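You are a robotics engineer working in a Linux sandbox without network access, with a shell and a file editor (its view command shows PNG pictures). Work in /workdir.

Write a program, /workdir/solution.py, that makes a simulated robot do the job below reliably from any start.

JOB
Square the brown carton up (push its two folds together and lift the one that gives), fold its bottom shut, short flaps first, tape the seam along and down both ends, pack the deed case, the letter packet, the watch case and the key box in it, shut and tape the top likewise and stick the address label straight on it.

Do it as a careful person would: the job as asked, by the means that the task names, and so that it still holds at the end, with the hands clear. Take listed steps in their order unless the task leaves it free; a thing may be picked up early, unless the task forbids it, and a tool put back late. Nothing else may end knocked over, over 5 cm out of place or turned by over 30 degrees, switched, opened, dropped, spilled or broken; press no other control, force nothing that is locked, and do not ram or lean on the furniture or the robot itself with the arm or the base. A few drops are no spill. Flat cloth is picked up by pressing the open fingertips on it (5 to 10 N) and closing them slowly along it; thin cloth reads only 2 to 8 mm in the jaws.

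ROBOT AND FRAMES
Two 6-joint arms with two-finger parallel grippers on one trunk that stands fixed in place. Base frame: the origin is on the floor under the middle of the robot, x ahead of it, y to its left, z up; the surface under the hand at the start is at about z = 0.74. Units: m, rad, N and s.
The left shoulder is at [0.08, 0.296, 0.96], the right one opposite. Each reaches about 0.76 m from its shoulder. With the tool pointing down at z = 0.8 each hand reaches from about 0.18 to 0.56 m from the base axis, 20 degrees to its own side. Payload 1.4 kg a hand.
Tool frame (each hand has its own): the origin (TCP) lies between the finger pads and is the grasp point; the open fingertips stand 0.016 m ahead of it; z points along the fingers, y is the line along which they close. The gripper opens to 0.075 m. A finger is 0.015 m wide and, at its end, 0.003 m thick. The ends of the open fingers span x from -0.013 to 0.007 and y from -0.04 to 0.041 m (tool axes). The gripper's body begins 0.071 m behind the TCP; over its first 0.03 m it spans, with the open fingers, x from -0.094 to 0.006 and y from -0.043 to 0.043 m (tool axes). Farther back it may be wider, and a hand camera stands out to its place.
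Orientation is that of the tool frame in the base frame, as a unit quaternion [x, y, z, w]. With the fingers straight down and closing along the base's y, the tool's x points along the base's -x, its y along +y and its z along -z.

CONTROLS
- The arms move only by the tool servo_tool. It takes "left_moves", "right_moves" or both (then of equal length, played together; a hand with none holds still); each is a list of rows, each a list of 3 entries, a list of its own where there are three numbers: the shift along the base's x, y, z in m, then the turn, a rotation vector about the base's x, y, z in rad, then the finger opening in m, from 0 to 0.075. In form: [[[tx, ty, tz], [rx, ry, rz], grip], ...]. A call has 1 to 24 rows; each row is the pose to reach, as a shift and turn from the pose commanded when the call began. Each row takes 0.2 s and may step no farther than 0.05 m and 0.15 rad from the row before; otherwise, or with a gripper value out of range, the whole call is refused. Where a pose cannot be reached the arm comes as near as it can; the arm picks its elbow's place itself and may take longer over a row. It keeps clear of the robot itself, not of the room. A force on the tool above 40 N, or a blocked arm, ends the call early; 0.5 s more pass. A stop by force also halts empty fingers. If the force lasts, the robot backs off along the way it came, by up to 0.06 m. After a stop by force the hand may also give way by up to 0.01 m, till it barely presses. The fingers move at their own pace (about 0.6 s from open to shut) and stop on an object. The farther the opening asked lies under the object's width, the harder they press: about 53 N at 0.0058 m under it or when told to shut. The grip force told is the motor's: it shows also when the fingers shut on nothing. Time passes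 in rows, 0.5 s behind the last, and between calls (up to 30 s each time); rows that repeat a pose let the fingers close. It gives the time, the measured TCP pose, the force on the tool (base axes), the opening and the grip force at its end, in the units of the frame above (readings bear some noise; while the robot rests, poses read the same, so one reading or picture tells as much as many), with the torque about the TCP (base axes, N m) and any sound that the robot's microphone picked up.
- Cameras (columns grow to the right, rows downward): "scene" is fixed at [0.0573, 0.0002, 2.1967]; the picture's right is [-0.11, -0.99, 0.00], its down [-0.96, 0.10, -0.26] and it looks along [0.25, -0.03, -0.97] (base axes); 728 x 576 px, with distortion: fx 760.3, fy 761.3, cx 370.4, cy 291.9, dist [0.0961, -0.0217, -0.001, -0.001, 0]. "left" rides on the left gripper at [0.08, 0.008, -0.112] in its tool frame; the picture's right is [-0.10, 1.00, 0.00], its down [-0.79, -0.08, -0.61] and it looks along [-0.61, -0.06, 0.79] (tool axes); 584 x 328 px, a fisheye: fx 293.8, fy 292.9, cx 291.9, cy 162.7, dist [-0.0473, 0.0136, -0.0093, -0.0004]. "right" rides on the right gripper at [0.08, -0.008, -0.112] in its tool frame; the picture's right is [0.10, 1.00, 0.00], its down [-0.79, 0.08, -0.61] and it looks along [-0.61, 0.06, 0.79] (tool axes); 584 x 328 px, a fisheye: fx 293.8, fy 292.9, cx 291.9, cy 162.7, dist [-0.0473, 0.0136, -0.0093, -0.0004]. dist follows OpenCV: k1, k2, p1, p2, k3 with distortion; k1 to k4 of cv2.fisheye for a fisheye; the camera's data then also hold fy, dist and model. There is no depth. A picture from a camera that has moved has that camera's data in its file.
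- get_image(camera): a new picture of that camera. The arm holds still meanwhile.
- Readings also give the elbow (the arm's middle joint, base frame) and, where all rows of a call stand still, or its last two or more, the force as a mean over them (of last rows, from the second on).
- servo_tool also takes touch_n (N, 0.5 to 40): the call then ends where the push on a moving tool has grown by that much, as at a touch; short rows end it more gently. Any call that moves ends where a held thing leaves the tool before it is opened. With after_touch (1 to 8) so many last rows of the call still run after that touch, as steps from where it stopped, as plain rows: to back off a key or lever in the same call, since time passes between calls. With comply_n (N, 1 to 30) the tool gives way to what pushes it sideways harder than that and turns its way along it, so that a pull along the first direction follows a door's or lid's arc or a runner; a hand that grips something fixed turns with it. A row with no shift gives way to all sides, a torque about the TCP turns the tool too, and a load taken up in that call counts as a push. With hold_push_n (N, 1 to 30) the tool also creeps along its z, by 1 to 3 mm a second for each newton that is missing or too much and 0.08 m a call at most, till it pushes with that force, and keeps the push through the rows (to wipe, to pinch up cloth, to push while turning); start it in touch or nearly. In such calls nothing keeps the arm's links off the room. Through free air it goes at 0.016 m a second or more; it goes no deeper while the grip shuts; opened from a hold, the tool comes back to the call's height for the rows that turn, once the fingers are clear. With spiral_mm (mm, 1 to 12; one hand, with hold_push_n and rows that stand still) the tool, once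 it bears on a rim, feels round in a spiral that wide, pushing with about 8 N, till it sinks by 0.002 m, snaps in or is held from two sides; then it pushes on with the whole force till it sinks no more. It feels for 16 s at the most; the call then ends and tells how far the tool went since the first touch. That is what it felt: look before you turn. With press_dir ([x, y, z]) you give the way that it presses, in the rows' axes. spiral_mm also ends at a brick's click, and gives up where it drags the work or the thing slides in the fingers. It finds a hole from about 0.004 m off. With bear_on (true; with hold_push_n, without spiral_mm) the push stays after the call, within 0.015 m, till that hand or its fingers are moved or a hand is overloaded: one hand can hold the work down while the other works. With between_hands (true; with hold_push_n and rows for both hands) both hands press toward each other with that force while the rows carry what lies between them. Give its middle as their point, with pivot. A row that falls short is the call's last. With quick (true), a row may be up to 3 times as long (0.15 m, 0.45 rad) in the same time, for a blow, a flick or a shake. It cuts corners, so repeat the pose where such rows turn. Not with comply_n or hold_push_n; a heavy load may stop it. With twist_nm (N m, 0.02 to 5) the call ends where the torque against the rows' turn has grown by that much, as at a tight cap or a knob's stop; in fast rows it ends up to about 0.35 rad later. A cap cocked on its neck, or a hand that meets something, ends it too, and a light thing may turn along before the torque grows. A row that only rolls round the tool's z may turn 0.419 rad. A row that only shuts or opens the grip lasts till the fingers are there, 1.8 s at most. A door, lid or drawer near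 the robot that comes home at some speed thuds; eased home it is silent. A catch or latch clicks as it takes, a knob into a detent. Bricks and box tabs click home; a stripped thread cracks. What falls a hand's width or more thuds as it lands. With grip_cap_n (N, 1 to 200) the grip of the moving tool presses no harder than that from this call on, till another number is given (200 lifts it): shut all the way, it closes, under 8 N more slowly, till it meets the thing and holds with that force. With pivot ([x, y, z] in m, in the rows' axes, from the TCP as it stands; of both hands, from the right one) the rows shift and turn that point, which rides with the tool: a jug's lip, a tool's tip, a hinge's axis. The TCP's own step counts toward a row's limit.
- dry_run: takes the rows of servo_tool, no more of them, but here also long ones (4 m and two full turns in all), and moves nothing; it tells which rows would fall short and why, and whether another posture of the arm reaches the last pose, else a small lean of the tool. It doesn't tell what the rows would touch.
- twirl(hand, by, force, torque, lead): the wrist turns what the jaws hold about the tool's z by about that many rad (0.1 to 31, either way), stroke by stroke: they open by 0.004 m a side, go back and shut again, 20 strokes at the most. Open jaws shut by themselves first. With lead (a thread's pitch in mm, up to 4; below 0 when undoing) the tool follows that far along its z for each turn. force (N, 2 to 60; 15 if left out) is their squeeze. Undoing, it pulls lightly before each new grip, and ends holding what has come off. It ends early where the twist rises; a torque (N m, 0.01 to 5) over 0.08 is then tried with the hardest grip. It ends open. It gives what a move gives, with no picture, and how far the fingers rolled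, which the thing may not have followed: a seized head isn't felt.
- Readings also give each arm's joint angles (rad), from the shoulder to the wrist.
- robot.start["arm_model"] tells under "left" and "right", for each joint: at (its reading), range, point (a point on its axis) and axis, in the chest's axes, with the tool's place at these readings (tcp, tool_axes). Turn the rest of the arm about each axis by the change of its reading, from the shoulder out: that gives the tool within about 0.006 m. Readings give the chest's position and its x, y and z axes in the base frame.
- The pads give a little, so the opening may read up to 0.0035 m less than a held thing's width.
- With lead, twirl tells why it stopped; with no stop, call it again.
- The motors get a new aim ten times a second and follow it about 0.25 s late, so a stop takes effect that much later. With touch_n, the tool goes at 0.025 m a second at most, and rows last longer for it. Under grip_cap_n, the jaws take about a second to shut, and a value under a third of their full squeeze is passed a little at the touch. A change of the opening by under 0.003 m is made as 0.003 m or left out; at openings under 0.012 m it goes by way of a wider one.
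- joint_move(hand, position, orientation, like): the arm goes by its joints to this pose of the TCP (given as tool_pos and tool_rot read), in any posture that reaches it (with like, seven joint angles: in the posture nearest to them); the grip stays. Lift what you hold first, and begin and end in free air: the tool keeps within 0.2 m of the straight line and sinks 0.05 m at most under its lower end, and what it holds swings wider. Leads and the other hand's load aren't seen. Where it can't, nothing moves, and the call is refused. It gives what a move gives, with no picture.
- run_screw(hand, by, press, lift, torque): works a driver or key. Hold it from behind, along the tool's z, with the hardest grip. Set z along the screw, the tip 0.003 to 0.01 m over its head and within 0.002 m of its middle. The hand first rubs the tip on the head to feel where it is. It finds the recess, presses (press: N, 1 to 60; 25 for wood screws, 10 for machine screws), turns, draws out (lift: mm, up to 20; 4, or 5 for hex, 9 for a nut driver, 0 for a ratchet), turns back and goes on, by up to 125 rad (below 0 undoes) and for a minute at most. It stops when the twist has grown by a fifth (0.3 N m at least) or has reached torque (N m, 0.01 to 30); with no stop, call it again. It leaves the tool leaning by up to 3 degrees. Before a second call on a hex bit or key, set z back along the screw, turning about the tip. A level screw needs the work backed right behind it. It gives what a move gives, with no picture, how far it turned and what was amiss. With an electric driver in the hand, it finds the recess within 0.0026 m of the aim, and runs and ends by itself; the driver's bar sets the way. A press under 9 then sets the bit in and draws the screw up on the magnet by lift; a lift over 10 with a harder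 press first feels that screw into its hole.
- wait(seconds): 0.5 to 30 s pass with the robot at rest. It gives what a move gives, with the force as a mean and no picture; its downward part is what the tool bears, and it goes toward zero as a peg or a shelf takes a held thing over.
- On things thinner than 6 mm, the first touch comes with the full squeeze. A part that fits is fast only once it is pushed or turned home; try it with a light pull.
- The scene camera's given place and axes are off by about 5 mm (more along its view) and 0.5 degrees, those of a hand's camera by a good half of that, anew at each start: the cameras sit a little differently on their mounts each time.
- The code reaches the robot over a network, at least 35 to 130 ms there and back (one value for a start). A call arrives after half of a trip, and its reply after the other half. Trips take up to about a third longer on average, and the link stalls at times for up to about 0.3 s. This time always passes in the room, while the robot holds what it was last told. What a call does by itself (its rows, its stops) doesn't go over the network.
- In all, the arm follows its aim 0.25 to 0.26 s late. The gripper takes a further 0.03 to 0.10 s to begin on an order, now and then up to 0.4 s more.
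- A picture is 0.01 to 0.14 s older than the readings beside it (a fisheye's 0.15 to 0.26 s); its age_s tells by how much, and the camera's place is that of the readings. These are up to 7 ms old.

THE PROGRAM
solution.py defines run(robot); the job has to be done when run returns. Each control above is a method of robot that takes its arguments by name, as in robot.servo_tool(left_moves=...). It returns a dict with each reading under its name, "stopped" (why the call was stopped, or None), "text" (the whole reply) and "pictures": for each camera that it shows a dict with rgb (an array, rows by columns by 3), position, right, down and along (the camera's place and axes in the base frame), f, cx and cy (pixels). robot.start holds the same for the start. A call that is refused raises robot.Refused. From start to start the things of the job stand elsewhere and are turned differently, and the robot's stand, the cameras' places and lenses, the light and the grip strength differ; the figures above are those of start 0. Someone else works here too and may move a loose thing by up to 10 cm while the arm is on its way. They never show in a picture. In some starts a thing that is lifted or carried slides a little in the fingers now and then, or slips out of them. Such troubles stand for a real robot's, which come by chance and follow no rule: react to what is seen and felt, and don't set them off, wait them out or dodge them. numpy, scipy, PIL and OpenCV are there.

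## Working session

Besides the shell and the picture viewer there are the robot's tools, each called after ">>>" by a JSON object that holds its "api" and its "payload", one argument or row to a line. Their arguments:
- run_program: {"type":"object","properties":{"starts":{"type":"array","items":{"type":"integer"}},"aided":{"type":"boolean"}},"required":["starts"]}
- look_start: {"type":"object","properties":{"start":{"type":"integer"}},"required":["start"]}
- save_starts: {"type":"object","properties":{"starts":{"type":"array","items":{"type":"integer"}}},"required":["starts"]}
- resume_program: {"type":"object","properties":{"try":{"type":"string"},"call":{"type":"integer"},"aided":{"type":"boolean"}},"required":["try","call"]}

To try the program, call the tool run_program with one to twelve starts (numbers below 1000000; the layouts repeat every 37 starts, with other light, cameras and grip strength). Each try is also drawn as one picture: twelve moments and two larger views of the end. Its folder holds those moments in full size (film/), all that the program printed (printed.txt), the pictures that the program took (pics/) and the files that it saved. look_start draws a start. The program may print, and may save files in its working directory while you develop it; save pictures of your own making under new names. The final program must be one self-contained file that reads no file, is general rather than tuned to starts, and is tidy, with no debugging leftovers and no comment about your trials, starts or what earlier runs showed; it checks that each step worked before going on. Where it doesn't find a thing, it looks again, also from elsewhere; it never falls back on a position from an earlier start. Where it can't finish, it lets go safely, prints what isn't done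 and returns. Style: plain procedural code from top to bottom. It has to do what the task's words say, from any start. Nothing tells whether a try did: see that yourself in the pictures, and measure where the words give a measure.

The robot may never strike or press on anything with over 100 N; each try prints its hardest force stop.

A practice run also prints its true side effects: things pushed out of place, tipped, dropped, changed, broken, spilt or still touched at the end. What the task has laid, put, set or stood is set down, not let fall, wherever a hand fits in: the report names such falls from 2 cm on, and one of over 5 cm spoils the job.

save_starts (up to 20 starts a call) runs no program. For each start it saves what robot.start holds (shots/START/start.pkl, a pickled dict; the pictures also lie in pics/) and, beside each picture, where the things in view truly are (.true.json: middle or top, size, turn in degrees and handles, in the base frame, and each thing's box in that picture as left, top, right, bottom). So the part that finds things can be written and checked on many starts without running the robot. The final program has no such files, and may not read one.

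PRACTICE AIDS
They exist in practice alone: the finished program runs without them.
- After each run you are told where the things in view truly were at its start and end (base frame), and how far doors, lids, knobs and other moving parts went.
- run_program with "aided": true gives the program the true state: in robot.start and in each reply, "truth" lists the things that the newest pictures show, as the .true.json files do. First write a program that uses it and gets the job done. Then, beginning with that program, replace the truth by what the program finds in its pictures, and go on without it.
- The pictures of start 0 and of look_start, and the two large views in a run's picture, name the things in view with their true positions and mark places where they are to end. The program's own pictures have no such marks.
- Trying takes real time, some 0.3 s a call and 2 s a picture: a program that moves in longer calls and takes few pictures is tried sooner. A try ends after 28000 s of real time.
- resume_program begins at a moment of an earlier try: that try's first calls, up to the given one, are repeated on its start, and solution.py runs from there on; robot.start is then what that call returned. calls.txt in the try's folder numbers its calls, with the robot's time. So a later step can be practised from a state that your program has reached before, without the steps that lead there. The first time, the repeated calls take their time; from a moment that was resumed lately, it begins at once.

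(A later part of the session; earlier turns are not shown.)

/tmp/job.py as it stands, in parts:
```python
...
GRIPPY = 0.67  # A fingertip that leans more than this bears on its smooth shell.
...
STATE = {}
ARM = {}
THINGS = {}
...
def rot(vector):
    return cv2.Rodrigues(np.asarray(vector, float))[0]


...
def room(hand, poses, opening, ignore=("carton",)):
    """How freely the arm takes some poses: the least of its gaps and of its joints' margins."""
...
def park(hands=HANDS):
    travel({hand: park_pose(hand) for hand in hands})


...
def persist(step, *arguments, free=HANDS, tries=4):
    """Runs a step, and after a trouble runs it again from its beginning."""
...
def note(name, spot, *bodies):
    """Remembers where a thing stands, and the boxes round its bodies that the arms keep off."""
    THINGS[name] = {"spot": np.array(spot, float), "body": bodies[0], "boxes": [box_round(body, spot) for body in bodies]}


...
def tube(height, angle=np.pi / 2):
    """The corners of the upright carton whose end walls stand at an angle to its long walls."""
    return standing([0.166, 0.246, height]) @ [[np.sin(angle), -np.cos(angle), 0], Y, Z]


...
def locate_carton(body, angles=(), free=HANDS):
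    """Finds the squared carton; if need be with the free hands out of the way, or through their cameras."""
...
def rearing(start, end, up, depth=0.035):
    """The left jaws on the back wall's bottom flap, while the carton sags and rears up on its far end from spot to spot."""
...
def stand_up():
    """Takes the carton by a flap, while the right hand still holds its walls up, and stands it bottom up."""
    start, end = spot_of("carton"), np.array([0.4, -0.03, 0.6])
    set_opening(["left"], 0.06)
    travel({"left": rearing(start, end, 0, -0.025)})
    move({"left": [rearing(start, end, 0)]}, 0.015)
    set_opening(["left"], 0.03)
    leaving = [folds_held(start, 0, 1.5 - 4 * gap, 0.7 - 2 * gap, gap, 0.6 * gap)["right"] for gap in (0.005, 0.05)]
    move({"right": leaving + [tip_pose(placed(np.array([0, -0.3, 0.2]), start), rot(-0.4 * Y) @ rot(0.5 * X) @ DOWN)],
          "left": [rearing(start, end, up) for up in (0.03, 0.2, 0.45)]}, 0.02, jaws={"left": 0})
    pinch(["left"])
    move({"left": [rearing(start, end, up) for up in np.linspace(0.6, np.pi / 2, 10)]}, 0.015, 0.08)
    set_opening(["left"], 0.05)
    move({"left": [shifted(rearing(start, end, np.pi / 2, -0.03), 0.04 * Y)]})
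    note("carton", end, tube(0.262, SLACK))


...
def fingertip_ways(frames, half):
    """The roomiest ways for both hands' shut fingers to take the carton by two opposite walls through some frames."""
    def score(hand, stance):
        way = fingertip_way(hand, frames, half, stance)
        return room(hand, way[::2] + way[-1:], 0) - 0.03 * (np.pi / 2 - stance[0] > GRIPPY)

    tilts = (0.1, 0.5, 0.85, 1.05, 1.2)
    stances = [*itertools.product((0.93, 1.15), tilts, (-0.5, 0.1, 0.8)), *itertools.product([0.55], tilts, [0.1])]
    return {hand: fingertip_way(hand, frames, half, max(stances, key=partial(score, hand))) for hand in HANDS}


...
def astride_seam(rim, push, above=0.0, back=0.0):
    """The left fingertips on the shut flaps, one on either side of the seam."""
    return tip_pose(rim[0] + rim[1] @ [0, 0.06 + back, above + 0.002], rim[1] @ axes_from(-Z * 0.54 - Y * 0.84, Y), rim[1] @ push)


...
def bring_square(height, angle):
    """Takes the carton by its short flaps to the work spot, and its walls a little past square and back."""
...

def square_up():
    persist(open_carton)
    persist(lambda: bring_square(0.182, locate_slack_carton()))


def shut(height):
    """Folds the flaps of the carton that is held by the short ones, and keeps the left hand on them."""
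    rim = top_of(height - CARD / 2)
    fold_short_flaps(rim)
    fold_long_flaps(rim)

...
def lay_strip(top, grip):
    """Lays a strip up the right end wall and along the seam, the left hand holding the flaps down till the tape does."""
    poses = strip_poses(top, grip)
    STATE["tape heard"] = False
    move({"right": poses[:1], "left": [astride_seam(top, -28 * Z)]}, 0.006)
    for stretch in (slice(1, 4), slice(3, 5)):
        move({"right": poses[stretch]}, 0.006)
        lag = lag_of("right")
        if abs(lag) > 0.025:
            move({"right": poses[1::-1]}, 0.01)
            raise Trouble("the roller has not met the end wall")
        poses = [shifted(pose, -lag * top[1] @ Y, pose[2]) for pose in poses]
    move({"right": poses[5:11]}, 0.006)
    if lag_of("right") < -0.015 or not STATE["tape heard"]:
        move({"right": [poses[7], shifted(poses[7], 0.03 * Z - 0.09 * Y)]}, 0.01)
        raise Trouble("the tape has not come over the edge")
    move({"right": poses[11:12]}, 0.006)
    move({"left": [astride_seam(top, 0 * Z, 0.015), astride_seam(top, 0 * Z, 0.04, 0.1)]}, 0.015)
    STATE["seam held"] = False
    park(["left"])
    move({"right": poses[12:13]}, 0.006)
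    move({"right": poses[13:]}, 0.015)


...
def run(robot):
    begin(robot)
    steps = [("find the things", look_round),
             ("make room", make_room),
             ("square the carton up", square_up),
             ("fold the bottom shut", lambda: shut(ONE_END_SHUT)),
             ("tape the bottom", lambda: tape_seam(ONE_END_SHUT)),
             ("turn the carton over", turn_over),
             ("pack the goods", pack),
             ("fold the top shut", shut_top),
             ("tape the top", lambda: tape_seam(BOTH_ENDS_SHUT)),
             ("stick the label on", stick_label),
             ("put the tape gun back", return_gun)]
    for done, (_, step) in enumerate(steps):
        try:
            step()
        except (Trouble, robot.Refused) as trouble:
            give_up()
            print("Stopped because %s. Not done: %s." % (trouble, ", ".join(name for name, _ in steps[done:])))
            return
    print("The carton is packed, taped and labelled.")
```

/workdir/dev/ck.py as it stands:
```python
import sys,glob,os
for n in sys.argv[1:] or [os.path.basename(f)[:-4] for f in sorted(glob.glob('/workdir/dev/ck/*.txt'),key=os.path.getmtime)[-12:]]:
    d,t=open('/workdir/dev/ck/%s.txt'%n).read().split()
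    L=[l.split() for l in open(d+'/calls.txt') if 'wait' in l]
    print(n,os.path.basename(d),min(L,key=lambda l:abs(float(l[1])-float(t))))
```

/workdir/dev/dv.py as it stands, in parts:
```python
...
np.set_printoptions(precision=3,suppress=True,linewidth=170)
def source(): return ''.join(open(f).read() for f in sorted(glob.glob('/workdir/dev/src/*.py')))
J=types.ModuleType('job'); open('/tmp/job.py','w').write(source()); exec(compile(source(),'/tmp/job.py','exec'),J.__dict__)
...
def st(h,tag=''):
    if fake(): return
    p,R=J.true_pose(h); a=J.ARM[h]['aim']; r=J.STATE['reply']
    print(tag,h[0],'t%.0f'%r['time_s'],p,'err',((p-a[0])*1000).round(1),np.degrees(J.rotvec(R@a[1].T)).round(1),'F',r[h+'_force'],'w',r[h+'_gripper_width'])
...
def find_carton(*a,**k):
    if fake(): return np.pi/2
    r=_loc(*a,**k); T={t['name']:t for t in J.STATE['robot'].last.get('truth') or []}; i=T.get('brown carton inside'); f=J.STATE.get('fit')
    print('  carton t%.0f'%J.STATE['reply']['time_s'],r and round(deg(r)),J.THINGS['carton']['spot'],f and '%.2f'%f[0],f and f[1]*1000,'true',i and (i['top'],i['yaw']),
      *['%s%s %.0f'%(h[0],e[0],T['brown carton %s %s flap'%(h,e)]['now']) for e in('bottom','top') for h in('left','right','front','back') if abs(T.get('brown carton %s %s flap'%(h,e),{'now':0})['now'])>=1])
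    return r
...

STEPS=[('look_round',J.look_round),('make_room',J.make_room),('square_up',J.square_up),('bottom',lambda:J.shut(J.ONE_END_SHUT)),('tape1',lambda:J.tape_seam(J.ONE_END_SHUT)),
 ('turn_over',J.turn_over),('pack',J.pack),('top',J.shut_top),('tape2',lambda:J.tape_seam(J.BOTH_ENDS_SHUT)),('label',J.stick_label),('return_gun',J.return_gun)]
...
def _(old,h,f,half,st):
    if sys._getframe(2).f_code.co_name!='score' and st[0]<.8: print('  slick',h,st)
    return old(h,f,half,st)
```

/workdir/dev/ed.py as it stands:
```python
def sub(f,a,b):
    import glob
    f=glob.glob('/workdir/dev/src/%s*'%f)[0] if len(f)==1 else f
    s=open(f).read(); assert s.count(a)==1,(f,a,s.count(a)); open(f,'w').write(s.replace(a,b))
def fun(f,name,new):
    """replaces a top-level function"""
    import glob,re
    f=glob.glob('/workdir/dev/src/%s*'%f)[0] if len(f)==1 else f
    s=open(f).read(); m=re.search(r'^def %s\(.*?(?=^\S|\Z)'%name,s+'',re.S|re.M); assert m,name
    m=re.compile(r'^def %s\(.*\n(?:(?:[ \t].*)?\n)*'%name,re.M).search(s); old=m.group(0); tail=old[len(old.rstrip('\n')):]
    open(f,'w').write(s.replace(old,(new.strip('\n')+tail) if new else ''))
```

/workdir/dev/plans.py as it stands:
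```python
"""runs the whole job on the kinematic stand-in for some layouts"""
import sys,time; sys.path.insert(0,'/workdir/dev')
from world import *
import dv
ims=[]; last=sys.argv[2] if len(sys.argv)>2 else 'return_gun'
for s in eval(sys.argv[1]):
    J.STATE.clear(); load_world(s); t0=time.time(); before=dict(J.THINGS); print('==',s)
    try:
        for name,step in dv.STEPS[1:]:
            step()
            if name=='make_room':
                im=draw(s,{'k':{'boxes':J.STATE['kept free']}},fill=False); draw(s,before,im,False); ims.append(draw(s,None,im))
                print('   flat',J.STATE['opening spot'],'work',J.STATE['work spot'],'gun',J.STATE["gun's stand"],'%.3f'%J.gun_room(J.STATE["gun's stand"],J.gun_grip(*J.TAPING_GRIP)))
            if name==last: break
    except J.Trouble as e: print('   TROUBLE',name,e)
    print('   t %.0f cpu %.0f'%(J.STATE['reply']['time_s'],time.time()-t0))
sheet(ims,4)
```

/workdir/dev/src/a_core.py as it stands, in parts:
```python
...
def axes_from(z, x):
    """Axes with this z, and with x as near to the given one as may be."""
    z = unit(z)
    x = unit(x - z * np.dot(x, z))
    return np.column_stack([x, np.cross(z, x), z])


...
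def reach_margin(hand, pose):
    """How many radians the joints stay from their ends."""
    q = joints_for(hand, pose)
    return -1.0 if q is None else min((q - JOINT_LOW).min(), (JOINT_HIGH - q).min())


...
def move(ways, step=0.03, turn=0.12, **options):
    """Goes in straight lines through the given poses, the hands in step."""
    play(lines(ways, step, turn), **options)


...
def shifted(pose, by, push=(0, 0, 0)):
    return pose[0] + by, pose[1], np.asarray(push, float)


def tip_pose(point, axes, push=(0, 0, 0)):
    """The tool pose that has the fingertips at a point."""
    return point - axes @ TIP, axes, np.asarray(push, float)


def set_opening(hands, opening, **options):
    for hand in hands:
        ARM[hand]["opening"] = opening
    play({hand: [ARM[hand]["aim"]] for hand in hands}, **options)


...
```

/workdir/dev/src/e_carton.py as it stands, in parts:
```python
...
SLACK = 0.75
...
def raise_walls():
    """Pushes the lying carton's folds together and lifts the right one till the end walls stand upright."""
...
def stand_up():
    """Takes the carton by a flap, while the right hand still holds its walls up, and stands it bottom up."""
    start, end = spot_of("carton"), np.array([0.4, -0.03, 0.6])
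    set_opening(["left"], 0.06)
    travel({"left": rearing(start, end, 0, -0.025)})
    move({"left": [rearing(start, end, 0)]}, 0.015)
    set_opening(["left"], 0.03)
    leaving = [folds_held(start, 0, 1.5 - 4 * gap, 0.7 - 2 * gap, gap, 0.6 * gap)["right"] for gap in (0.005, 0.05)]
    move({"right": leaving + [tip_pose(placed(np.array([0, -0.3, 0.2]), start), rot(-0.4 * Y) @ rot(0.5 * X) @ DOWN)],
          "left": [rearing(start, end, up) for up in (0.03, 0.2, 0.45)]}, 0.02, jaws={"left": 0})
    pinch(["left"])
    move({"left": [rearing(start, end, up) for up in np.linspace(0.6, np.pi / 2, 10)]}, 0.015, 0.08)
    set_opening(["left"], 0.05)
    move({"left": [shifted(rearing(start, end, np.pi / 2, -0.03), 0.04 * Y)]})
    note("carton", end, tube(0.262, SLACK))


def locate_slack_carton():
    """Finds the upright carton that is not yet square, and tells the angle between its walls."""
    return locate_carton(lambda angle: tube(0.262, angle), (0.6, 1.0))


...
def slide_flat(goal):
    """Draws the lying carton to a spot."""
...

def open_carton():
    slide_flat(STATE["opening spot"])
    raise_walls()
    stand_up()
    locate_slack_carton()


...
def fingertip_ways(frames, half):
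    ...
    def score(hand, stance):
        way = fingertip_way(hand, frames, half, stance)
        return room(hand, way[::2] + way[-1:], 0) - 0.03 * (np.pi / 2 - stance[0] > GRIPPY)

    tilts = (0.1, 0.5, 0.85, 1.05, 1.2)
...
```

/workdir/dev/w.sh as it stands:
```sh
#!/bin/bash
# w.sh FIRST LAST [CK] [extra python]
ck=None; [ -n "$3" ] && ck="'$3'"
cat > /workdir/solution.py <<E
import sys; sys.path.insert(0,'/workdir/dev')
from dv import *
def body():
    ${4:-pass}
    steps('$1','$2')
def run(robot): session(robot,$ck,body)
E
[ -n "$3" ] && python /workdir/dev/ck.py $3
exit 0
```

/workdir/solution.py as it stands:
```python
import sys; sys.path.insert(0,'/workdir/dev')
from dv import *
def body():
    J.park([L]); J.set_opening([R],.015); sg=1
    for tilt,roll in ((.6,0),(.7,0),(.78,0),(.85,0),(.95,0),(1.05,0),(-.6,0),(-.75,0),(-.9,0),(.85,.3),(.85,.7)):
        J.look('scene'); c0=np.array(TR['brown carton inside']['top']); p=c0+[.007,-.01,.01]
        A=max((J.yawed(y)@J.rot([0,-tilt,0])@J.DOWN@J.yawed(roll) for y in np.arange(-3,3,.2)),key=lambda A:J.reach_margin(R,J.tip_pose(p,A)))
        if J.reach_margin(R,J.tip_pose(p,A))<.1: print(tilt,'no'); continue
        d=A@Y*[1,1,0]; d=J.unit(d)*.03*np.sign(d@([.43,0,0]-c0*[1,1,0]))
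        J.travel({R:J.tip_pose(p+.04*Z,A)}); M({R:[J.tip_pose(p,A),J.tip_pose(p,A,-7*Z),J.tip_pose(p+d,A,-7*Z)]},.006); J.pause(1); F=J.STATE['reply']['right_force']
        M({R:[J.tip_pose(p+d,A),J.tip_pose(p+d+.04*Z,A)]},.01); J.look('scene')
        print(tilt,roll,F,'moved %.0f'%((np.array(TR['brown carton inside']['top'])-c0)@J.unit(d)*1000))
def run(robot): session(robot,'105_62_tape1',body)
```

```bash
cd /workdir; cat dev/ed.py dev/pl.sh; cat > /tmp/e.py <<'E'
import sys; sys.path.insert(0,'/workdir/dev')
from ed import *
sub('f','''    return tip_pose(rim[0] + rim[1] @ [0, 0.06 + back, above + 0.002], rim[1] @ axes_from(-Z * 0.54 - Y * 0.84, Y), rim[1] @ push)''',
'''    return tip_pose(rim[0] + rim[1] @ [0, 0.075 + back, above + 0.002], rim[1] @ axes_from(rot(-0.6 * X) @ -Z, Y), rim[1] @ push)''')
sub('g','astride_seam(top, -28 * Z)','astride_seam(top, -22 * Z)')
sub('e','''[shifted(rearing(start, end, np.pi / 2, -0.03), 0.04 * Y)]''','''[shifted(rearing(start, end, np.pi / 2, -0.03), 0.05 * Y - 0.03 * X)]''')
E
python /tmp/e.py; python - <<'E'
import sys; sys.path.insert(0,'/workdir/dev')
from dv import *
print(J.rot(-.6*X)@-Z)
J.ARM.update({h:{'felt':0,'held balls':np.zeros((0,4))} for h in J.HANDS})
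end=np.array([.4,-.03,.6])
for y in (.1,.05,0,-.05,-.1):
  for x in (.42,.45):
    s=np.array([x,y,0]); p=J.rearing(s,end,np.pi/2,-.03)
    print(x,y,[round(J.reach_margin('left',J.rearing(s,end,u)),2) for u in (0,.45,.8,1.2,1.57)],[round(J.reach_margin('left',J.shifted(p,b)),2) for b in (0*Y,.04*Y,.05*Y-.03*X)],p[1][:,2],p[1][:,1])
E
```

```text
def sub(f,a,b):
    import glob
    f=glob.glob('/workdir/dev/src/%s*'%f)[0] if len(f)==1 else f
    s=open(f).read(); assert s.count(a)==1,(f,a,s.count(a)); open(f,'w').write(s.replace(a,b))
def fun(f,name,new):
    """replaces a top-level function"""
    import glob,re
    f=glob.glob('/workdir/dev/src/%s*'%f)[0] if len(f)==1 else f
    s=open(f).read(); m=re.search(r'^def %s\(.*?(?=^\S|\Z)'%name,s+'',re.S|re.M); assert m,name
    m=re.compile(r'^def %s\(.*\n(?:(?:[ \t].*)?\n)*'%name,re.M).search(s); old=m.group(0); tail=old[len(old.rstrip('\n')):]
    open(f,'w').write(s.replace(old,(new.strip('\n')+tail) if new else ''))
#!/bin/bash
cd /workdir; (python dev/plans.py "list($1)[::2]" $2 > /tmp/p1.txt 2>&1 &  python dev/plans.py "list($1)[1::2]" $2 > /tmp/p2.txt 2>&1; wait)
cat /tmp/p1.txt /tmp/p2.txt | grep -v '^   flat\|^   t \|TROUBLE' | sed 's/, / /g;s/  */ /g;s/ 0\./ ./g;s/\[0\./[./g;s/-0\./-./g' | cut -c1-150 | awk '/^==/{s=$2;next}{print s":"$0}'
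[ 0.    -0.565 -0.825]
0.42 0.1 [np.float64(0.16), np.float64(0.78), np.float64(1.2), np.float64(0.51), np.float64(0.48)] [-1.0, np.float64(0.23), np.float64(0.58)] [ 0.364 -0.532 -0.765] [0.825 0.565 0.   ]
0.45 0.1 [np.float64(0.23), np.float64(0.85), np.float64(1.18), np.float64(0.43), np.float64(0.48)] [-1.0, np.float64(0.23), np.float64(0.58)] [ 0.364 -0.532 -0.765] [0.825 0.565 0.   ]
0.42 0.05 [np.float64(0.22), np.float64(0.84), np.float64(1.21), np.float64(0.66), np.float64(0.75)] [np.float64(0.33), np.float64(0.56), np.float64(0.65)] [ 0.364 -0.532 -0.765] [0.825 0.565 0.   ]
0.45 0.05 [np.float64(0.29), np.float64(0.92), np.float64(1.19), np.float64(0.59), np.float64(0.75)] [np.float64(0.33), np.float64(0.56), np.float64(0.65)] [ 0.364 -0.532 -0.765] [0.825 0.565 0.   ]
0.42 0 [np.float64(0.28), np.float64(0.92), np.float64(1.22), np.float64(0.78), np.float64(0.88)] [np.float64(0.59), np.float64(0.63), np.float64(0.69)] [ 0.364 -0.532 -0.765] [0.825 0.565 0.   ]
0.45 0 [np.float64(0.35), np.float64(0.96), np.float64(1.2), np.float64(0.73), np.float64(0.88)] [np.float64(0.59), np.float64(0.63), np.float64(0.69)] [ 0.364 -0.532 -0.765] [0.825 0.565 0.   ]
0.42 -0.05 [np.float64(0.35), np.float64(0.99), np.float64(1.23), np.float64(0.88), np.float64(0.92)] [np.float64(0.65), np.float64(0.67), np.float64(0.71)] [ 0.364 -0.532 -0.765] [0.825 0.565 0.   ]
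0.45 -0.05 [np.float64(0.41), np.float64(0.97), np.float64(1.21), np.float64(0.84), np.float64(0.92)] [np.float64(0.65), np.float64(0.67), np.float64(0.71)] [ 0.364 -0.532 -0.765] [0.825 0.565 0.   ]
0.42 -0.1 [np.float64(0.42), np.float64(1.01), np.float64(1.24), np.float64(0.91), np.float64(0.95)] [np.float64(0.69), np.float64(0.69), np.float64(0.71)] [ 0.364 -0.532 -0.765] [0.825 0.565 0.   ]
0.45 -0.1 [np.float64(0.48), np.float64(0.99), np.float64(1.22), np.float64(0.9), np.float64(0.95)] [np.float64(0.69), np.float64(0.69), np.float64(0.71)] [ 0.364 -0.532 -0.765] [0.825 0.565 0.   ]
```

```bash
cd /workdir; cat > /tmp/e.py <<'E'
import sys; sys.path.insert(0,'/workdir/dev')
from ed import *
sub('e','''    set_opening(["left"], 0.05)
    move({"left": [shifted(rearing(start, end, np.pi / 2, -0.03), 0.05 * Y - 0.03 * X)]})
    note("carton", end, tube(0.262, SLACK))
''','''    note("carton", end, open_tube(SLACK))
    set_opening(["left"], 0.05)
    move({"left": [shifted(rearing(start, end, np.pi / 2, -0.03), 0.05 * Y - 0.03 * X)]})
''')
fun('e','locate_slack_carton','''
def open_tube(angle):
    return tube(0.262, angle)
''')
fun('e','open_carton','')
fun('f','square_up','''
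def square_up():
    """Opens the carton and stands it up, unless it is seen to stand already, and brings its walls square."""
    park()
    if THINGS["carton"]["body"][:, 2].max() < 0.2 or not find_carton(open_tube, angles=(0.6, 1.0, 1.4)):
        slide_flat(STATE["opening spot"])
        raise_walls()
        stand_up()
    bring_square(0.182, locate_carton(open_tube, (0.6, 1.0, 1.4)))
''')
sub('j','''("square the carton up", square_up)''','''("square the carton up", lambda: persist(square_up, tries=6))''')
sub('/workdir/dev/dv.py',"('square_up',J.square_up)","('square_up',lambda:J.persist(J.square_up,tries=6))")
E
python /tmp/e.py; grep -n "locate_slack\|open_carton" dev/src/* dev/dv.py dev/plans.py; sed -n 95,110p dev/src/e_carton.py; dev/pl.sh 'range(37)'
```

```text
        risen, start = find_lying_carton(look("scene")), spot_of("carton")
        if apart(start, goal) < (0.017 if risen < 0.3 else 0.04):
            return
        drag({hand: max((dragging(hand, start, goal, points[hand] + x * X, tilt) for tilt in (0, 0.3, 0.55) for x in (-0.04, 0.04)),
                        key=lambda way: min(0.02, room(hand, way, 0.03))) for hand in HANDS})
    raise Trouble("the flat carton did not slide")


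def fingertip_way(hand, frames, half, stance):
    """A hand's poses as it comes to a wall, bears on it through some frames (middle, axes) and leaves it."""
    s, (lean, tilt, roll) = SIDE[hand], stance
    tool = rot([0, -tilt, 0]) @ rot([-s * lean, 0, 0]) @ DOWN @ yawed(-s * roll)

    def at(frame, force, gap=0.0, above=0.0):
        out = s * frame[1][:, 1]
        return tip_pose(frame[0] + out * (half + 0.003 + gap) + above * Z, frame[1] @ tool, -force * out)
0: slick right (0.55 1.05 .1)
0: slick left (0.55 .85 .1)
0: slick right (0.55 .85 .1)
0: slick left (0.55 1.05 .1)
0: slick left (0.55 .1 .1)
0: slick right (0.55 .85 .1)
0: slick left (0.55 1.2 .1)
0: slick right (0.55 1.2 .1)
0: slick left (0.55 .85 .1)
0: slick right (0.55 .1 .1)
2: draw key box [ .695 .185 -1.92 ] (array([-.098 .018 -.56 ]) (0.67 0))
2: WARN {('r' 'deed case'): (-.003 0 5)} make_room:1952 move_gun:1533 take_gun:1441
2: slick right (0.55 1.05 .1)
2: slick left (0.55 .85 .1)
2: slick right (0.55 .85 .1)
2: slick left (0.55 1.05 .1)
2: slick left (0.55 .1 .1)
2: slick right (0.55 .85 .1)
2: slick left (0.55 1.2 .1)
2: slick right (0.55 1.2 .1)
2: slick left (0.55 .85 .1)
2: slick right (0.55 .1 .1)
4: slick right (0.55 1.05 .1)
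4: slick left (0.55 .85 .1)
4: slick right (0.55 .85 .1)
4: slick left (0.55 1.05 .1)
4: slick left (0.55 .1 .1)
4: slick right (0.55 .85 .1)
4: slick left (0.55 1.2 .1)
4: slick right (0.55 1.2 .1)
4: slick left (0.55 .85 .1)
4: slick right (0.55 .1 .1)
6: slick right (0.55 1.05 .1)
6: slick left (0.55 .85 .1)
6: slick right (0.55 .85 .1)
6: slick left (0.55 1.05 .1)
6: take deed case r [ .507 -.528 -2.758] [ 3.142 .2 -.007 . . ] room .005 
6: slick left (0.55 .1 .1)
6: slick right (0.55 .85 .1)
6: slick left (0.55 1.2 .1)
6: slick right (0.55 1.2 .1)
6: slick left (0.55 .85 .1)
6: slick right (0.55 .1 .1)
8: aside deed case [ .641 -.36 -3.054] False
8: aside deed case [ .641 -.36 -3.054] False
8: slick right (0.55 1.05 .1)
8: slick left (0.55 .85 .1)
8: slick right (0.55 .85 .1)
8: slick left (0.55 1.05 .1)
8: slick left (0.55 .1 .1)
8: slick right (0.55 .85 .1)
8: slick left (0.55 1.2 .1)
8: slick right (0.55 1.2 .1)
8: slick left (0.55 .85 .1)
8: slick right (0.55 .1 .1)
10: slick right (0.55 1.05 .1)
10: slick left (0.55 .85 .1)
10: slick right (0.55 .85 .1)
10: slick left (0.55 1.05 .1)
10: slick left (0.55 .1 .1)
10: slick right (0.55 .85 .1)
10: slick left (0.55 1.2 .1)
10: slick right (0.55 1.2 .1)
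10: slick left (0.55 .85 .1)
10: slick right (0.55 .1 .1)
12: slick right (0.55 1.05 .1)
12: slick left (0.55 .85 .1)
12: slick right (0.55 .85 .1)
12: slick left (0.55 .85 .1)
12: slick left (0.55 .1 .1)
12: slick right (0.55 .85 .1)
12: slick left (0.55 .85 .1)
12: slick right (0.55 1.2 .1)
12: slick left (0.55 .85 .1)
12: slick right (0.55 .1 .1)
12: WARN {('l' 'feeder'): (-.01 6 36)} tape_seam:1575 turn_to:1186 carry_carton:1153
14: slick right (0.55 1.05 .1)
14: slick left (0.55 .85 .1)
14: slick right (0.55 .85 .1)
14: slick left (0.55 1.05 .1)
14: slick left (0.55 .1 .1)
14: slick right (0.55 .85 .1)
14: slick left (0.55 .85 .1)
14: slick right (0.55 1.2 .1)
14: slick left (0.55 .85 .1)
14: slick right (0.55 .1 .1)
14: WARN {('l' 'feeder'): (-.003 5 36)} tape_seam:1575 turn_to:1186 carry_carton:1153
16: slick right (0.55 1.05 .1)
16: slick left (0.55 .85 .1)
16: slick right (0.55 .85 .1)
16: slick left (0.55 1.05 .1)
16: slick left (0.55 .1 .1)
16: slick right (0.55 .85 .1)
16: slick left (0.55 1.2 .1)
16: slick right (0.55 1.2 .1)
16: slick left (0.55 .85 .1)
16: slick right (0.55 .1 .1)
18: slick right (0.55 1.05 .1)
18: slick left (0.55 .85 .1)
18: slick right (0.55 .85 .1)
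18: slick left (0.55 1.05 .1)
18: slick left (0.55 .1 .1)
18: slick right (0.55 .85 .1)
18: slick left (0.55 1.2 .1)
18: slick right (0.55 1.2 .1)
18: slick left (0.55 .85 .1)
18: slick right (0.55 .1 .1)
20: slick right (0.55 1.05 .1)
20: slick left (0.55 .85 .1)
20: slick right (0.55 .85 .1)
20: slick left (0.55 1.05 .1)
20: slick left (0.55 .1 .1)
20: slick right (0.55 .85 .1)
20: slick left (0.55 1.2 .1)
20: slick right (0.55 1.2 .1)
20: slick left (0.55 .85 .1)
20: slick right (0.55 .1 .1)
22: slick right (0.55 1.05 .1)
22: slick left (0.55 .85 .1)
22: slick right (0.55 .85 .1)
22: slick left (0.55 1.05 .1)
22: slick left (0.55 .1 .1)
22: slick right (0.55 .85 .1)
22: slick left (0.55 1.2 .1)
22: slick right (0.55 1.2 .1)
22: slick left (0.55 .85 .1)
22: slick right (0.55 .1 .1)
24: slick right (0.55 1.05 .1)
24: slick left (0.55 .85 .1)
24: slick right (0.55 .85 .1)
24: slick left (0.55 1.05 .1)
24: slick left (0.55 .1 .1)
24: slick right (0.55 .85 .1)
24: slick left (0.55 1.2 .1)
24: slick right (0.55 1.2 .1)
24: slick left (0.55 .85 .1)
24: slick right (0.55 .1 .1)
26: slick right (0.55 1.05 .1)
26: slick left (0.55 .85 .1)
26: slick right (0.55 .85 .1)
26: slick left (0.55 .85 .1)
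26: slick left (0.55 .1 .1)
26: slick right (0.55 .85 .1)
26: slick left (0.55 .5 .1)
26: slick right (0.55 1.2 .1)
26: slick left (0.55 .85 .1)
26: slick right (0.55 .1 .1)
26: WARN {('l' 'feeder'): (-.01 9 36)} tape_seam:1575 turn_to:1186 carry_carton:1153
28: slick right (0.55 1.05 .1)
28: slick left (0.55 .85 .1)
28: slick right (0.55 .85 .1)
28: slick left (0.55 1.05 .1)
28: slick left (0.55 .1 .1)
28: slick right (0.55 .85 .1)
28: slick left (0.55 1.2 .1)
28: slick right (0.55 1.2 .1)
28: slick left (0.55 .85 .1)
28: slick right (0.55 .1 .1)
30: slick right (0.55 1.05 .1)
30: slick left (0.55 .85 .1)
30: slick right (0.55 .85 .1)
30: slick left (0.55 1.05 .1)
30: slick left (0.55 .1 .1)
30: slick right (0.55 .85 .1)
30: slick left (0.55 1.2 .1)
30: slick right (0.55 1.2 .1)
30: slick left (0.55 .85 .1)
30: slick right (0.55 .1 .1)
32: slick right (0.55 1.05 .1)
32: slick left (0.55 .85 .1)
32: slick right (0.55 .85 .1)
32: slick left (0.55 1.05 .1)
32: slick left (0.55 .1 .1)
32: slick right (0.55 .85 .1)
32: slick left (0.55 1.2 .1)
32: slick right (0.55 1.2 .1)
32: slick left (0.55 .85 .1)
32: slick right (0.55 .1 .1)
34: draw key box [ .658 .178 -1.99 ] False
34: aside key box [ .658 .178 -1.99 ] False
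34: draw key box [ .658 .178 -1.99 ] False
34: aside key box [ .658 .178 -1.99 ] False
34: slick right (0.55 1.05 .1)
34: slick left (0.55 .85 .1)
34: slick right (0.55 .85 .1)
34: slick left (0.55 1.05 .1)
34: slick left (0.55 .1 .1)
34: slick right (0.55 .85 .1)
34: slick left (0.55 1.2 .1)
34: slick right (0.55 1.2 .1)
34: slick left (0.55 .85 .1)
34: slick right (0.55 .1 .1)
36: slick right (0.55 1.05 .1)
36: slick left (0.55 .85 .1)
36: slick right (0.55 .85 .1)
36: slick left (0.55 1.05 .1)
36: slick left (0.55 .1 .1)
36: slick right (0.55 .85 .1)
36: slick left (0.55 1.2 .1)
36: slick right (0.55 1.2 .1)
36: slick left (0.55 .85 .1)
36: slick right (0.55 .1 .1)
1: slick right (0.55 1.05 .1)
1: slick left (0.55 .85 .1)
1: slick right (0.55 .85 .1)
1: slick left (0.55 1.05 .1)
1: slick left (0.55 .1 .1)
1: slick right (0.55 .85 .1)
1: slick left (0.55 1.2 .1)
1: slick right (0.55 1.2 .1)
1: slick left (0.55 .85 .1)
1: slick right (0.55 .1 .1)
3: slick right (0.55 1.05 .1)
3: slick left (0.55 .85 .1)
3: slick right (0.55 .85 .1)
3: slick left (0.55 1.05 .1)
3: slick left (0.55 .1 .1)
3: slick right (0.55 .85 .1)
3: slick left (0.55 1.2 .1)
3: slick right (0.55 1.2 .1)
3: slick left (0.55 .85 .1)
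3: slick right (0.55 .1 .1)
5: slick right (0.55 1.05 .1)
5: slick left (0.55 .85 .1)
5: slick right (0.55 .85 .1)
5: slick left (0.55 1.05 .1)
5: slick left (0.55 .1 .1)
5: slick right (0.55 .85 .1)
5: slick left (0.55 1.2 .1)
5: slick right (0.55 1.2 .1)
5: slick left (0.55 .85 .1)
5: slick right (0.55 .1 .1)
7: slick right (0.55 1.05 .1)
7: slick left (0.55 .85 .1)
7: slick right (0.55 .85 .1)
7: slick left (0.55 1.05 .1)
7: slick left (0.55 .1 .1)
7: slick right (0.55 .85 .1)
7: slick left (0.55 1.2 .1)
7: slick right (0.55 1.2 .1)
7: slick left (0.55 .85 .1)
7: slick right (0.55 .1 .1)
9: draw key box [ .678 -.003 2.723] (array([-.004 -.03 . ]) (0.6 1.9))
9: draw key box [ .674 -.033 2.723] (array([-.002 -.015 . ]) (0.6 1.9))
9: draw key box [ .672 -.048 2.723] False
9: aside key box [ .678 -.003 2.723] False
9: draw key box [ .672 -.048 2.723] False
9: aside key box [ .672 -.048 2.723] False
9: slick right (0.55 1.05 .1)
9: slick left (0.55 .85 .1)
9: slick right (0.55 .85 .1)
9: slick left (0.55 1.05 .1)
9: draw key box [ .672 -.048 2.723] (array([-.063 -.078 . ]) (0.6 1.9))
9: draw key box [ .609 -.125 2.723] (array([-.069 -.072 . ]) (0.45 0))
9: slick left (0.55 .1 .1)
9: slick right (0.55 .85 .1)
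9: slick left (0.55 1.2 .1)
9: slick right (0.55 1.2 .1)
9: slick left (0.55 .85 .1)
9: slick right (0.55 .1 .1)
11: slick right (0.55 1.05 .1)
11: slick left (0.55 .85 .1)
11: slick right (0.55 .85 .1)
11: slick left (0.55 1.05 .1)
11: take key box l [ .496 .358 -1.292] [ 3.142 .2 .021 . -.2 ] room .006 
11: slick left (0.55 .1 .1)
11: slick right (0.55 .85 .1)
11: slick left (0.55 1.2 .1)
11: slick right (0.55 1.2 .1)
11: slick left (0.55 .85 .1)
11: slick right (0.55 .1 .1)
13: slick right (0.55 1.05 .1)
13: slick left (0.55 .85 .1)
13: slick right (0.55 .85 .1)
13: slick left (0.55 1.05 .1)
13: slick left (0.55 .1 .1)
13: slick right (0.55 .85 .1)
13: slick left (0.55 1.05 .1)
13: slick right (0.55 1.2 .1)
13: slick left (0.55 .85 .1)
13: slick right (0.55 .1 .1)
13: WARN {('l' 'feeder'): (-.002 5 36)} tape_seam:1575 turn_to:1186 carry_carton:1153
13: slick left (0.55 .1 .1)
13: slick right (0.55 .5 .1)
15: aside deed case [ .462 -.43 -2.827] False
15: draw watch case [ .744 .251 -.908] (array([-.048 .088 . ]) (0.67 1.9))
15: draw watch case [ .696 .339 -.908] (array([-.03 -.002 .387]) (0.67 0))
15: draw watch case [ .666 .337 -.52 ] (array([-.015 -.026 .581]) (0.6 0))
15: aside watch case [ .744 .251 -.908] False
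15: aside deed case [ .462 -.43 -2.827] False
15: draw watch case [.652 .311 .061] False
15: aside watch case [.652 .311 .061] False
15: slick right (0.55 1.05 .1)
15: slick left (0.55 .85 .1)
15: slick right (0.55 .85 .1)
15: slick left (0.55 1.05 .1)
15: take key box l [ .563 .326 -3.124] [3.142 .2 .021 . .2 ] room .008 
15: slick left (0.55 .1 .1)
15: slick right (0.55 .85 .1)
15: slick left (0.55 1.2 .1)
15: slick right (0.55 1.2 .1)
15: slick left (0.55 .85 .1)
15: slick right (0.55 .1 .1)
17: slick right (0.55 1.05 .1)
17: slick left (0.55 .85 .1)
17: slick right (0.55 .85 .1)
17: slick left (0.55 .85 .1)
17: slick left (0.55 .1 .1)
17: slick right (0.55 .85 .1)
17: slick right (0.55 1.2 .1)
17: WARN {('l' 'feeder'): (-.026 20 21)} tape_seam:1575 turn_to:1186 carry_carton:1151 travel:383
17: WARN {('l' 'feeder'): (-.067 13 42)} tape_seam:1575 turn_to:1186 carry_carton:1153
17: slick left (0.55 .85 .1)
17: slick right (0.55 .1 .1)
17: WARN {('l' 'feeder'): (-.01 14 36)} tape_seam:1575 turn_to:1186 carry_carton:1153
19: slick right (0.55 1.05 .1)
19: slick left (0.55 .85 .1)
19: slick right (0.55 .85 .1)
19: slick left (0.55 1.05 .1)
19: take key box l [.429 .348 1.344] [3.142 .2 .021 .2 .2 ] room .008 
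19: slick left (0.55 .1 .1)
19: slick right (0.55 .85 .1)
19: slick left (0.55 1.2 .1)
19: slick right (0.55 1.2 .1)
19: slick left (0.55 .85 .1)
19: slick right (0.55 .1 .1)
21: slick right (0.55 1.05 .1)
21: slick left (0.55 .85 .1)
21: slick right (0.55 .85 .1)
21: slick left (0.55 1.05 .1)
21: slick left (0.55 .1 .1)
21: slick right (0.55 .85 .1)
21: slick left (0.55 1.2 .1)
21: slick right (0.55 1.2 .1)
21: slick left (0.55 .85 .1)
21: slick right (0.55 .1 .1)
23: slick right (0.55 1.05 .1)
23: slick left (0.55 .85 .1)
23: slick right (0.55 .85 .1)
23: slick left (0.55 1.05 .1)
23: slick left (0.55 .1 .1)
23: slick right (0.55 .85 .1)
23: slick left (0.55 1.2 .1)
23: slick right (0.55 1.2 .1)
23: slick left (0.55 .85 .1)
23: slick right (0.55 .1 .1)
25: draw key box [ .713 -.055 -1.292] (array([-.021 -.098 . ]) (0.67 1.9))
25: draw key box [ .692 -.153 -1.292] (array([-.02 -.057 . ]) (0.6 1.3))
25: draw key box [ .672 -.209 -1.292] False
25: aside key box [ .713 -.055 -1.292] False
25: draw key box [ .672 -.209 -1.292] False
25: aside key box [ .672 -.209 -1.292] False
25: slick right (0.55 1.05 .1)
25: slick left (0.55 .85 .1)
25: slick right (0.55 .85 .1)
25: slick left (0.55 1.05 .1)
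25: draw key box [ .672 -.209 -1.292] (array([-.099 -.015 1.439]) (0.67 0))
25: slick left (0.55 .1 .1)
25: slick right (0.55 .85 .1)
25: slick left (0.55 1.2 .1)
25: slick right (0.55 1.2 .1)
25: slick left (0.55 .85 .1)
25: slick right (0.55 .1 .1)
27: aside deed case [ .532 -.335 .262] False
27: draw key box [.368 .365 1.239] (array([-.046 -.039 -1.031]) (0.2 0))
27: aside deed case [ .532 -.335 .262] False
27: slick right (0.55 1.05 .1)
27: slick left (0.55 .85 .1)
27: slick right (0.55 .85 .1)
27: slick left (0.55 1.05 .1)
27: slick left (0.55 .1 .1)
27: slick right (0.55 .85 .1)
27: slick left (0.55 1.2 .1)
27: slick right (0.55 1.2 .1)
27: slick left (0.55 .85 .1)
27: slick right (0.55 .1 .1)
29: slick right (0.55 1.05 .1)
29: slick left (0.55 .85 .1)
29: slick right (0.55 .85 .1)
29: slick left (0.55 .85 .1)
29: slick left (0.55 .1 .1)
29: slick right (0.55 .85 .1)
29: slick left (0.55 .85 .1)
29: slick right (0.55 1.2 .1)
29: WARN {('l' 'feeder'): (-.01 5 42)} tape_seam:1575 turn_to:1186 carry_carton:1153
29: slick left (0.55 .85 .1)
29: slick right (0.55 .1 .1)
29: WARN {('l' 'feeder'): (-.01 12 36)} tape_seam:1575 turn_to:1186 carry_carton:1153
31: slick right (0.55 1.05 .1)
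31: slick left (0.55 .85 .1)
31: slick right (0.55 .85 .1)
31: slick left (0.55 1.05 .1)
31: slick left (0.55 .1 .1)
31: slick right (0.55 .85 .1)
31: slick left (0.55 1.2 .1)
31: slick right (0.55 1.2 .1)
31: slick left (0.55 .85 .1)
31: slick right (0.55 .1 .1)
33: WARN {('l' 'feeder'): (-.002 7 8)} ake_room:1948 put_aside:1760 put_on_table:1667 put_good:1658
33: slick right (0.55 1.05 .1)
33: slick left (0.55 .85 .1)
33: slick right (0.55 .85 .1)
33: slick left (0.55 1.05 .1)
33: slick left (0.55 .1 .1)
33: slick right (0.55 .85 .1)
33: slick left (0.55 1.05 .1)
33: slick right (0.55 1.2 .1)
33: slick left (0.55 .85 .1)
33: slick right (0.55 .1 .1)
35: aside deed case [ .458 -.566 2.496] False
35: aside deed case [ .458 -.566 2.496] False
35: slick right (0.55 1.05 .1)
35: slick left (0.55 .85 .1)
35: slick right (0.55 .85 .1)
35: slick left (0.55 .85 .1)
35: slick left (0.55 .1 .1)
35: slick right (0.55 .85 .1)
35: slick left (0.55 .85 .1)
35: slick right (0.55 1.2 .1)
35: slick left (0.55 .85 .1)
35: slick right (0.55 .1 .1)
35: WARN {('l' 'feeder'): (-.01 6 36)} tape_seam:1575 turn_to:1186 carry_carton:1153
```

```bash
cd /workdir; cat > /tmp/e.py <<'E'
import sys; sys.path.insert(0,'/workdir/dev')
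from ed import *
sub('e','''        return room(hand, way[::2] + way[-1:], 0) - 0.03 * (np.pi / 2 - stance[0] > GRIPPY)
''','''        free = room(hand, way[::2] + way[-1:], 0)
        return free if np.pi / 2 - stance[0] < GRIPPY else min(free, 0.03 * free) - 0.003
''')
E
python /tmp/e.py; sed -i 's/| awk/| awk/' dev/pl.sh; dev/pl.sh '[0,12,13,14,17,26,29,35]' | grep -v 'aside\|draw\|take ' | head -50
```

```text
0: slick right (0.55 1.05 .1)
0: slick left (0.55 .85 .1)
0: slick right (0.55 .85 .1)
0: slick left (0.55 1.05 .1)
0: slick right (0.55 .85 .1)
0: slick left (0.55 1.2 .1)
0: slick right (0.55 1.2 .1)
0: slick left (0.55 .85 .1)
13: slick right (0.55 1.05 .1)
13: slick left (0.55 .85 .1)
13: slick right (0.55 .85 .1)
13: slick left (0.55 1.05 .1)
13: slick right (0.55 .85 .1)
13: slick left (0.55 1.05 .1)
13: slick right (0.55 1.2 .1)
13: slick left (0.55 .85 .1)
13: WARN {('l' 'feeder'): (-.002 5 36)} tape_seam:1576 turn_to:1187 carry_carton:1154
13: slick left (0.55 .1 .1)
17: slick right (0.55 1.05 .1)
17: slick right (0.55 .85 .1)
17: slick left (0.55 .85 .1)
17: slick right (0.55 .85 .1)
17: slick left (0.55 .85 .1)
17: slick right (0.55 1.2 .1)
17: WARN {('l' 'feeder'): (-.01 11 42)} tape_seam:1576 turn_to:1187 carry_carton:1154
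17: slick left (0.55 .85 .1)
17: WARN {('l' 'feeder'): (-.01 14 36)} tape_seam:1576 turn_to:1187 carry_carton:1154
29: slick right (0.55 1.05 .1)
29: slick left (0.55 .85 .1)
29: slick right (0.55 .85 .1)
29: slick left (0.55 .85 .1)
29: slick right (0.55 .85 .1)
29: slick left (0.55 .85 .1)
29: slick right (0.55 1.2 .1)
29: WARN {('l' 'feeder'): (-.01 5 42)} tape_seam:1576 turn_to:1187 carry_carton:1154
29: slick left (0.55 .85 .1)
29: WARN {('l' 'feeder'): (-.01 12 36)} tape_seam:1576 turn_to:1187 carry_carton:1154
12: slick right (0.55 1.05 .1)
12: slick left (0.55 .85 .1)
12: slick right (0.55 .85 .1)
12: slick left (0.55 .85 .1)
12: slick right (0.55 .85 .1)
12: slick left (0.55 .85 .1)
12: slick right (0.55 1.2 .1)
12: slick left (0.55 .85 .1)
12: WARN {('l' 'feeder'): (-.01 6 36)} tape_seam:1576 turn_to:1187 carry_carton:1154
14: slick right (0.55 1.05 .1)
14: slick left (0.55 .85 .1)
14: slick right (0.55 .85 .1)
14: slick left (0.55 1.05 .1)
```

```bash
cd /workdir; cat > /tmp/e.py <<'E'
import sys; sys.path.insert(0,'/workdir/dev')
from ed import *
sub('e','''itertools.product([0.55], tilts, [0.1])''','''itertools.product((0.55, 0.3), tilts, (0.1, -0.5, 0.8))''')
sub('e','''        return free if np.pi / 2 - stance[0] < GRIPPY else min(free, 0.03 * free) - 0.003
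''','''        return free if np.pi / 2 - stance[0] < GRIPPY else min(free - 0.008, 0.01 * free) + 0.002 * (stance[0] - abs(stance[2]))
''')
sub('/workdir/dev/dv.py',"and st[0]<.8: print","and st[0]<.8 and (f[0][1][2,2]!=f[-1][1][2,2] or st[0]<.5 or st[2]!=.1): print")
E
python /tmp/e.py; dev/pl.sh '[0,12,13,14,17,26,29,35]' | grep -v 'aside\|draw\|take ' | head -30
```

```text
13: slick left (0.3 .5 .1)
17: slick left (0.3 .5 .1)
17: slick left (0.3 .5 .1)
29: slick left (0.3 .5 .1)
29: slick left (0.3 .5 .1)
12: slick left (0.3 .5 .1)
12: slick left (0.3 .5 .1)
14: slick left (0.3 .5 .1)
26: slick left (0.3 .5 .1)
35: slick left (0.3 .5 .1)
35: slick left (0.3 .5 .1)
```

```bash
cd /workdir; dev/w.sh look_round return_gun
```

```text
(no output)
```

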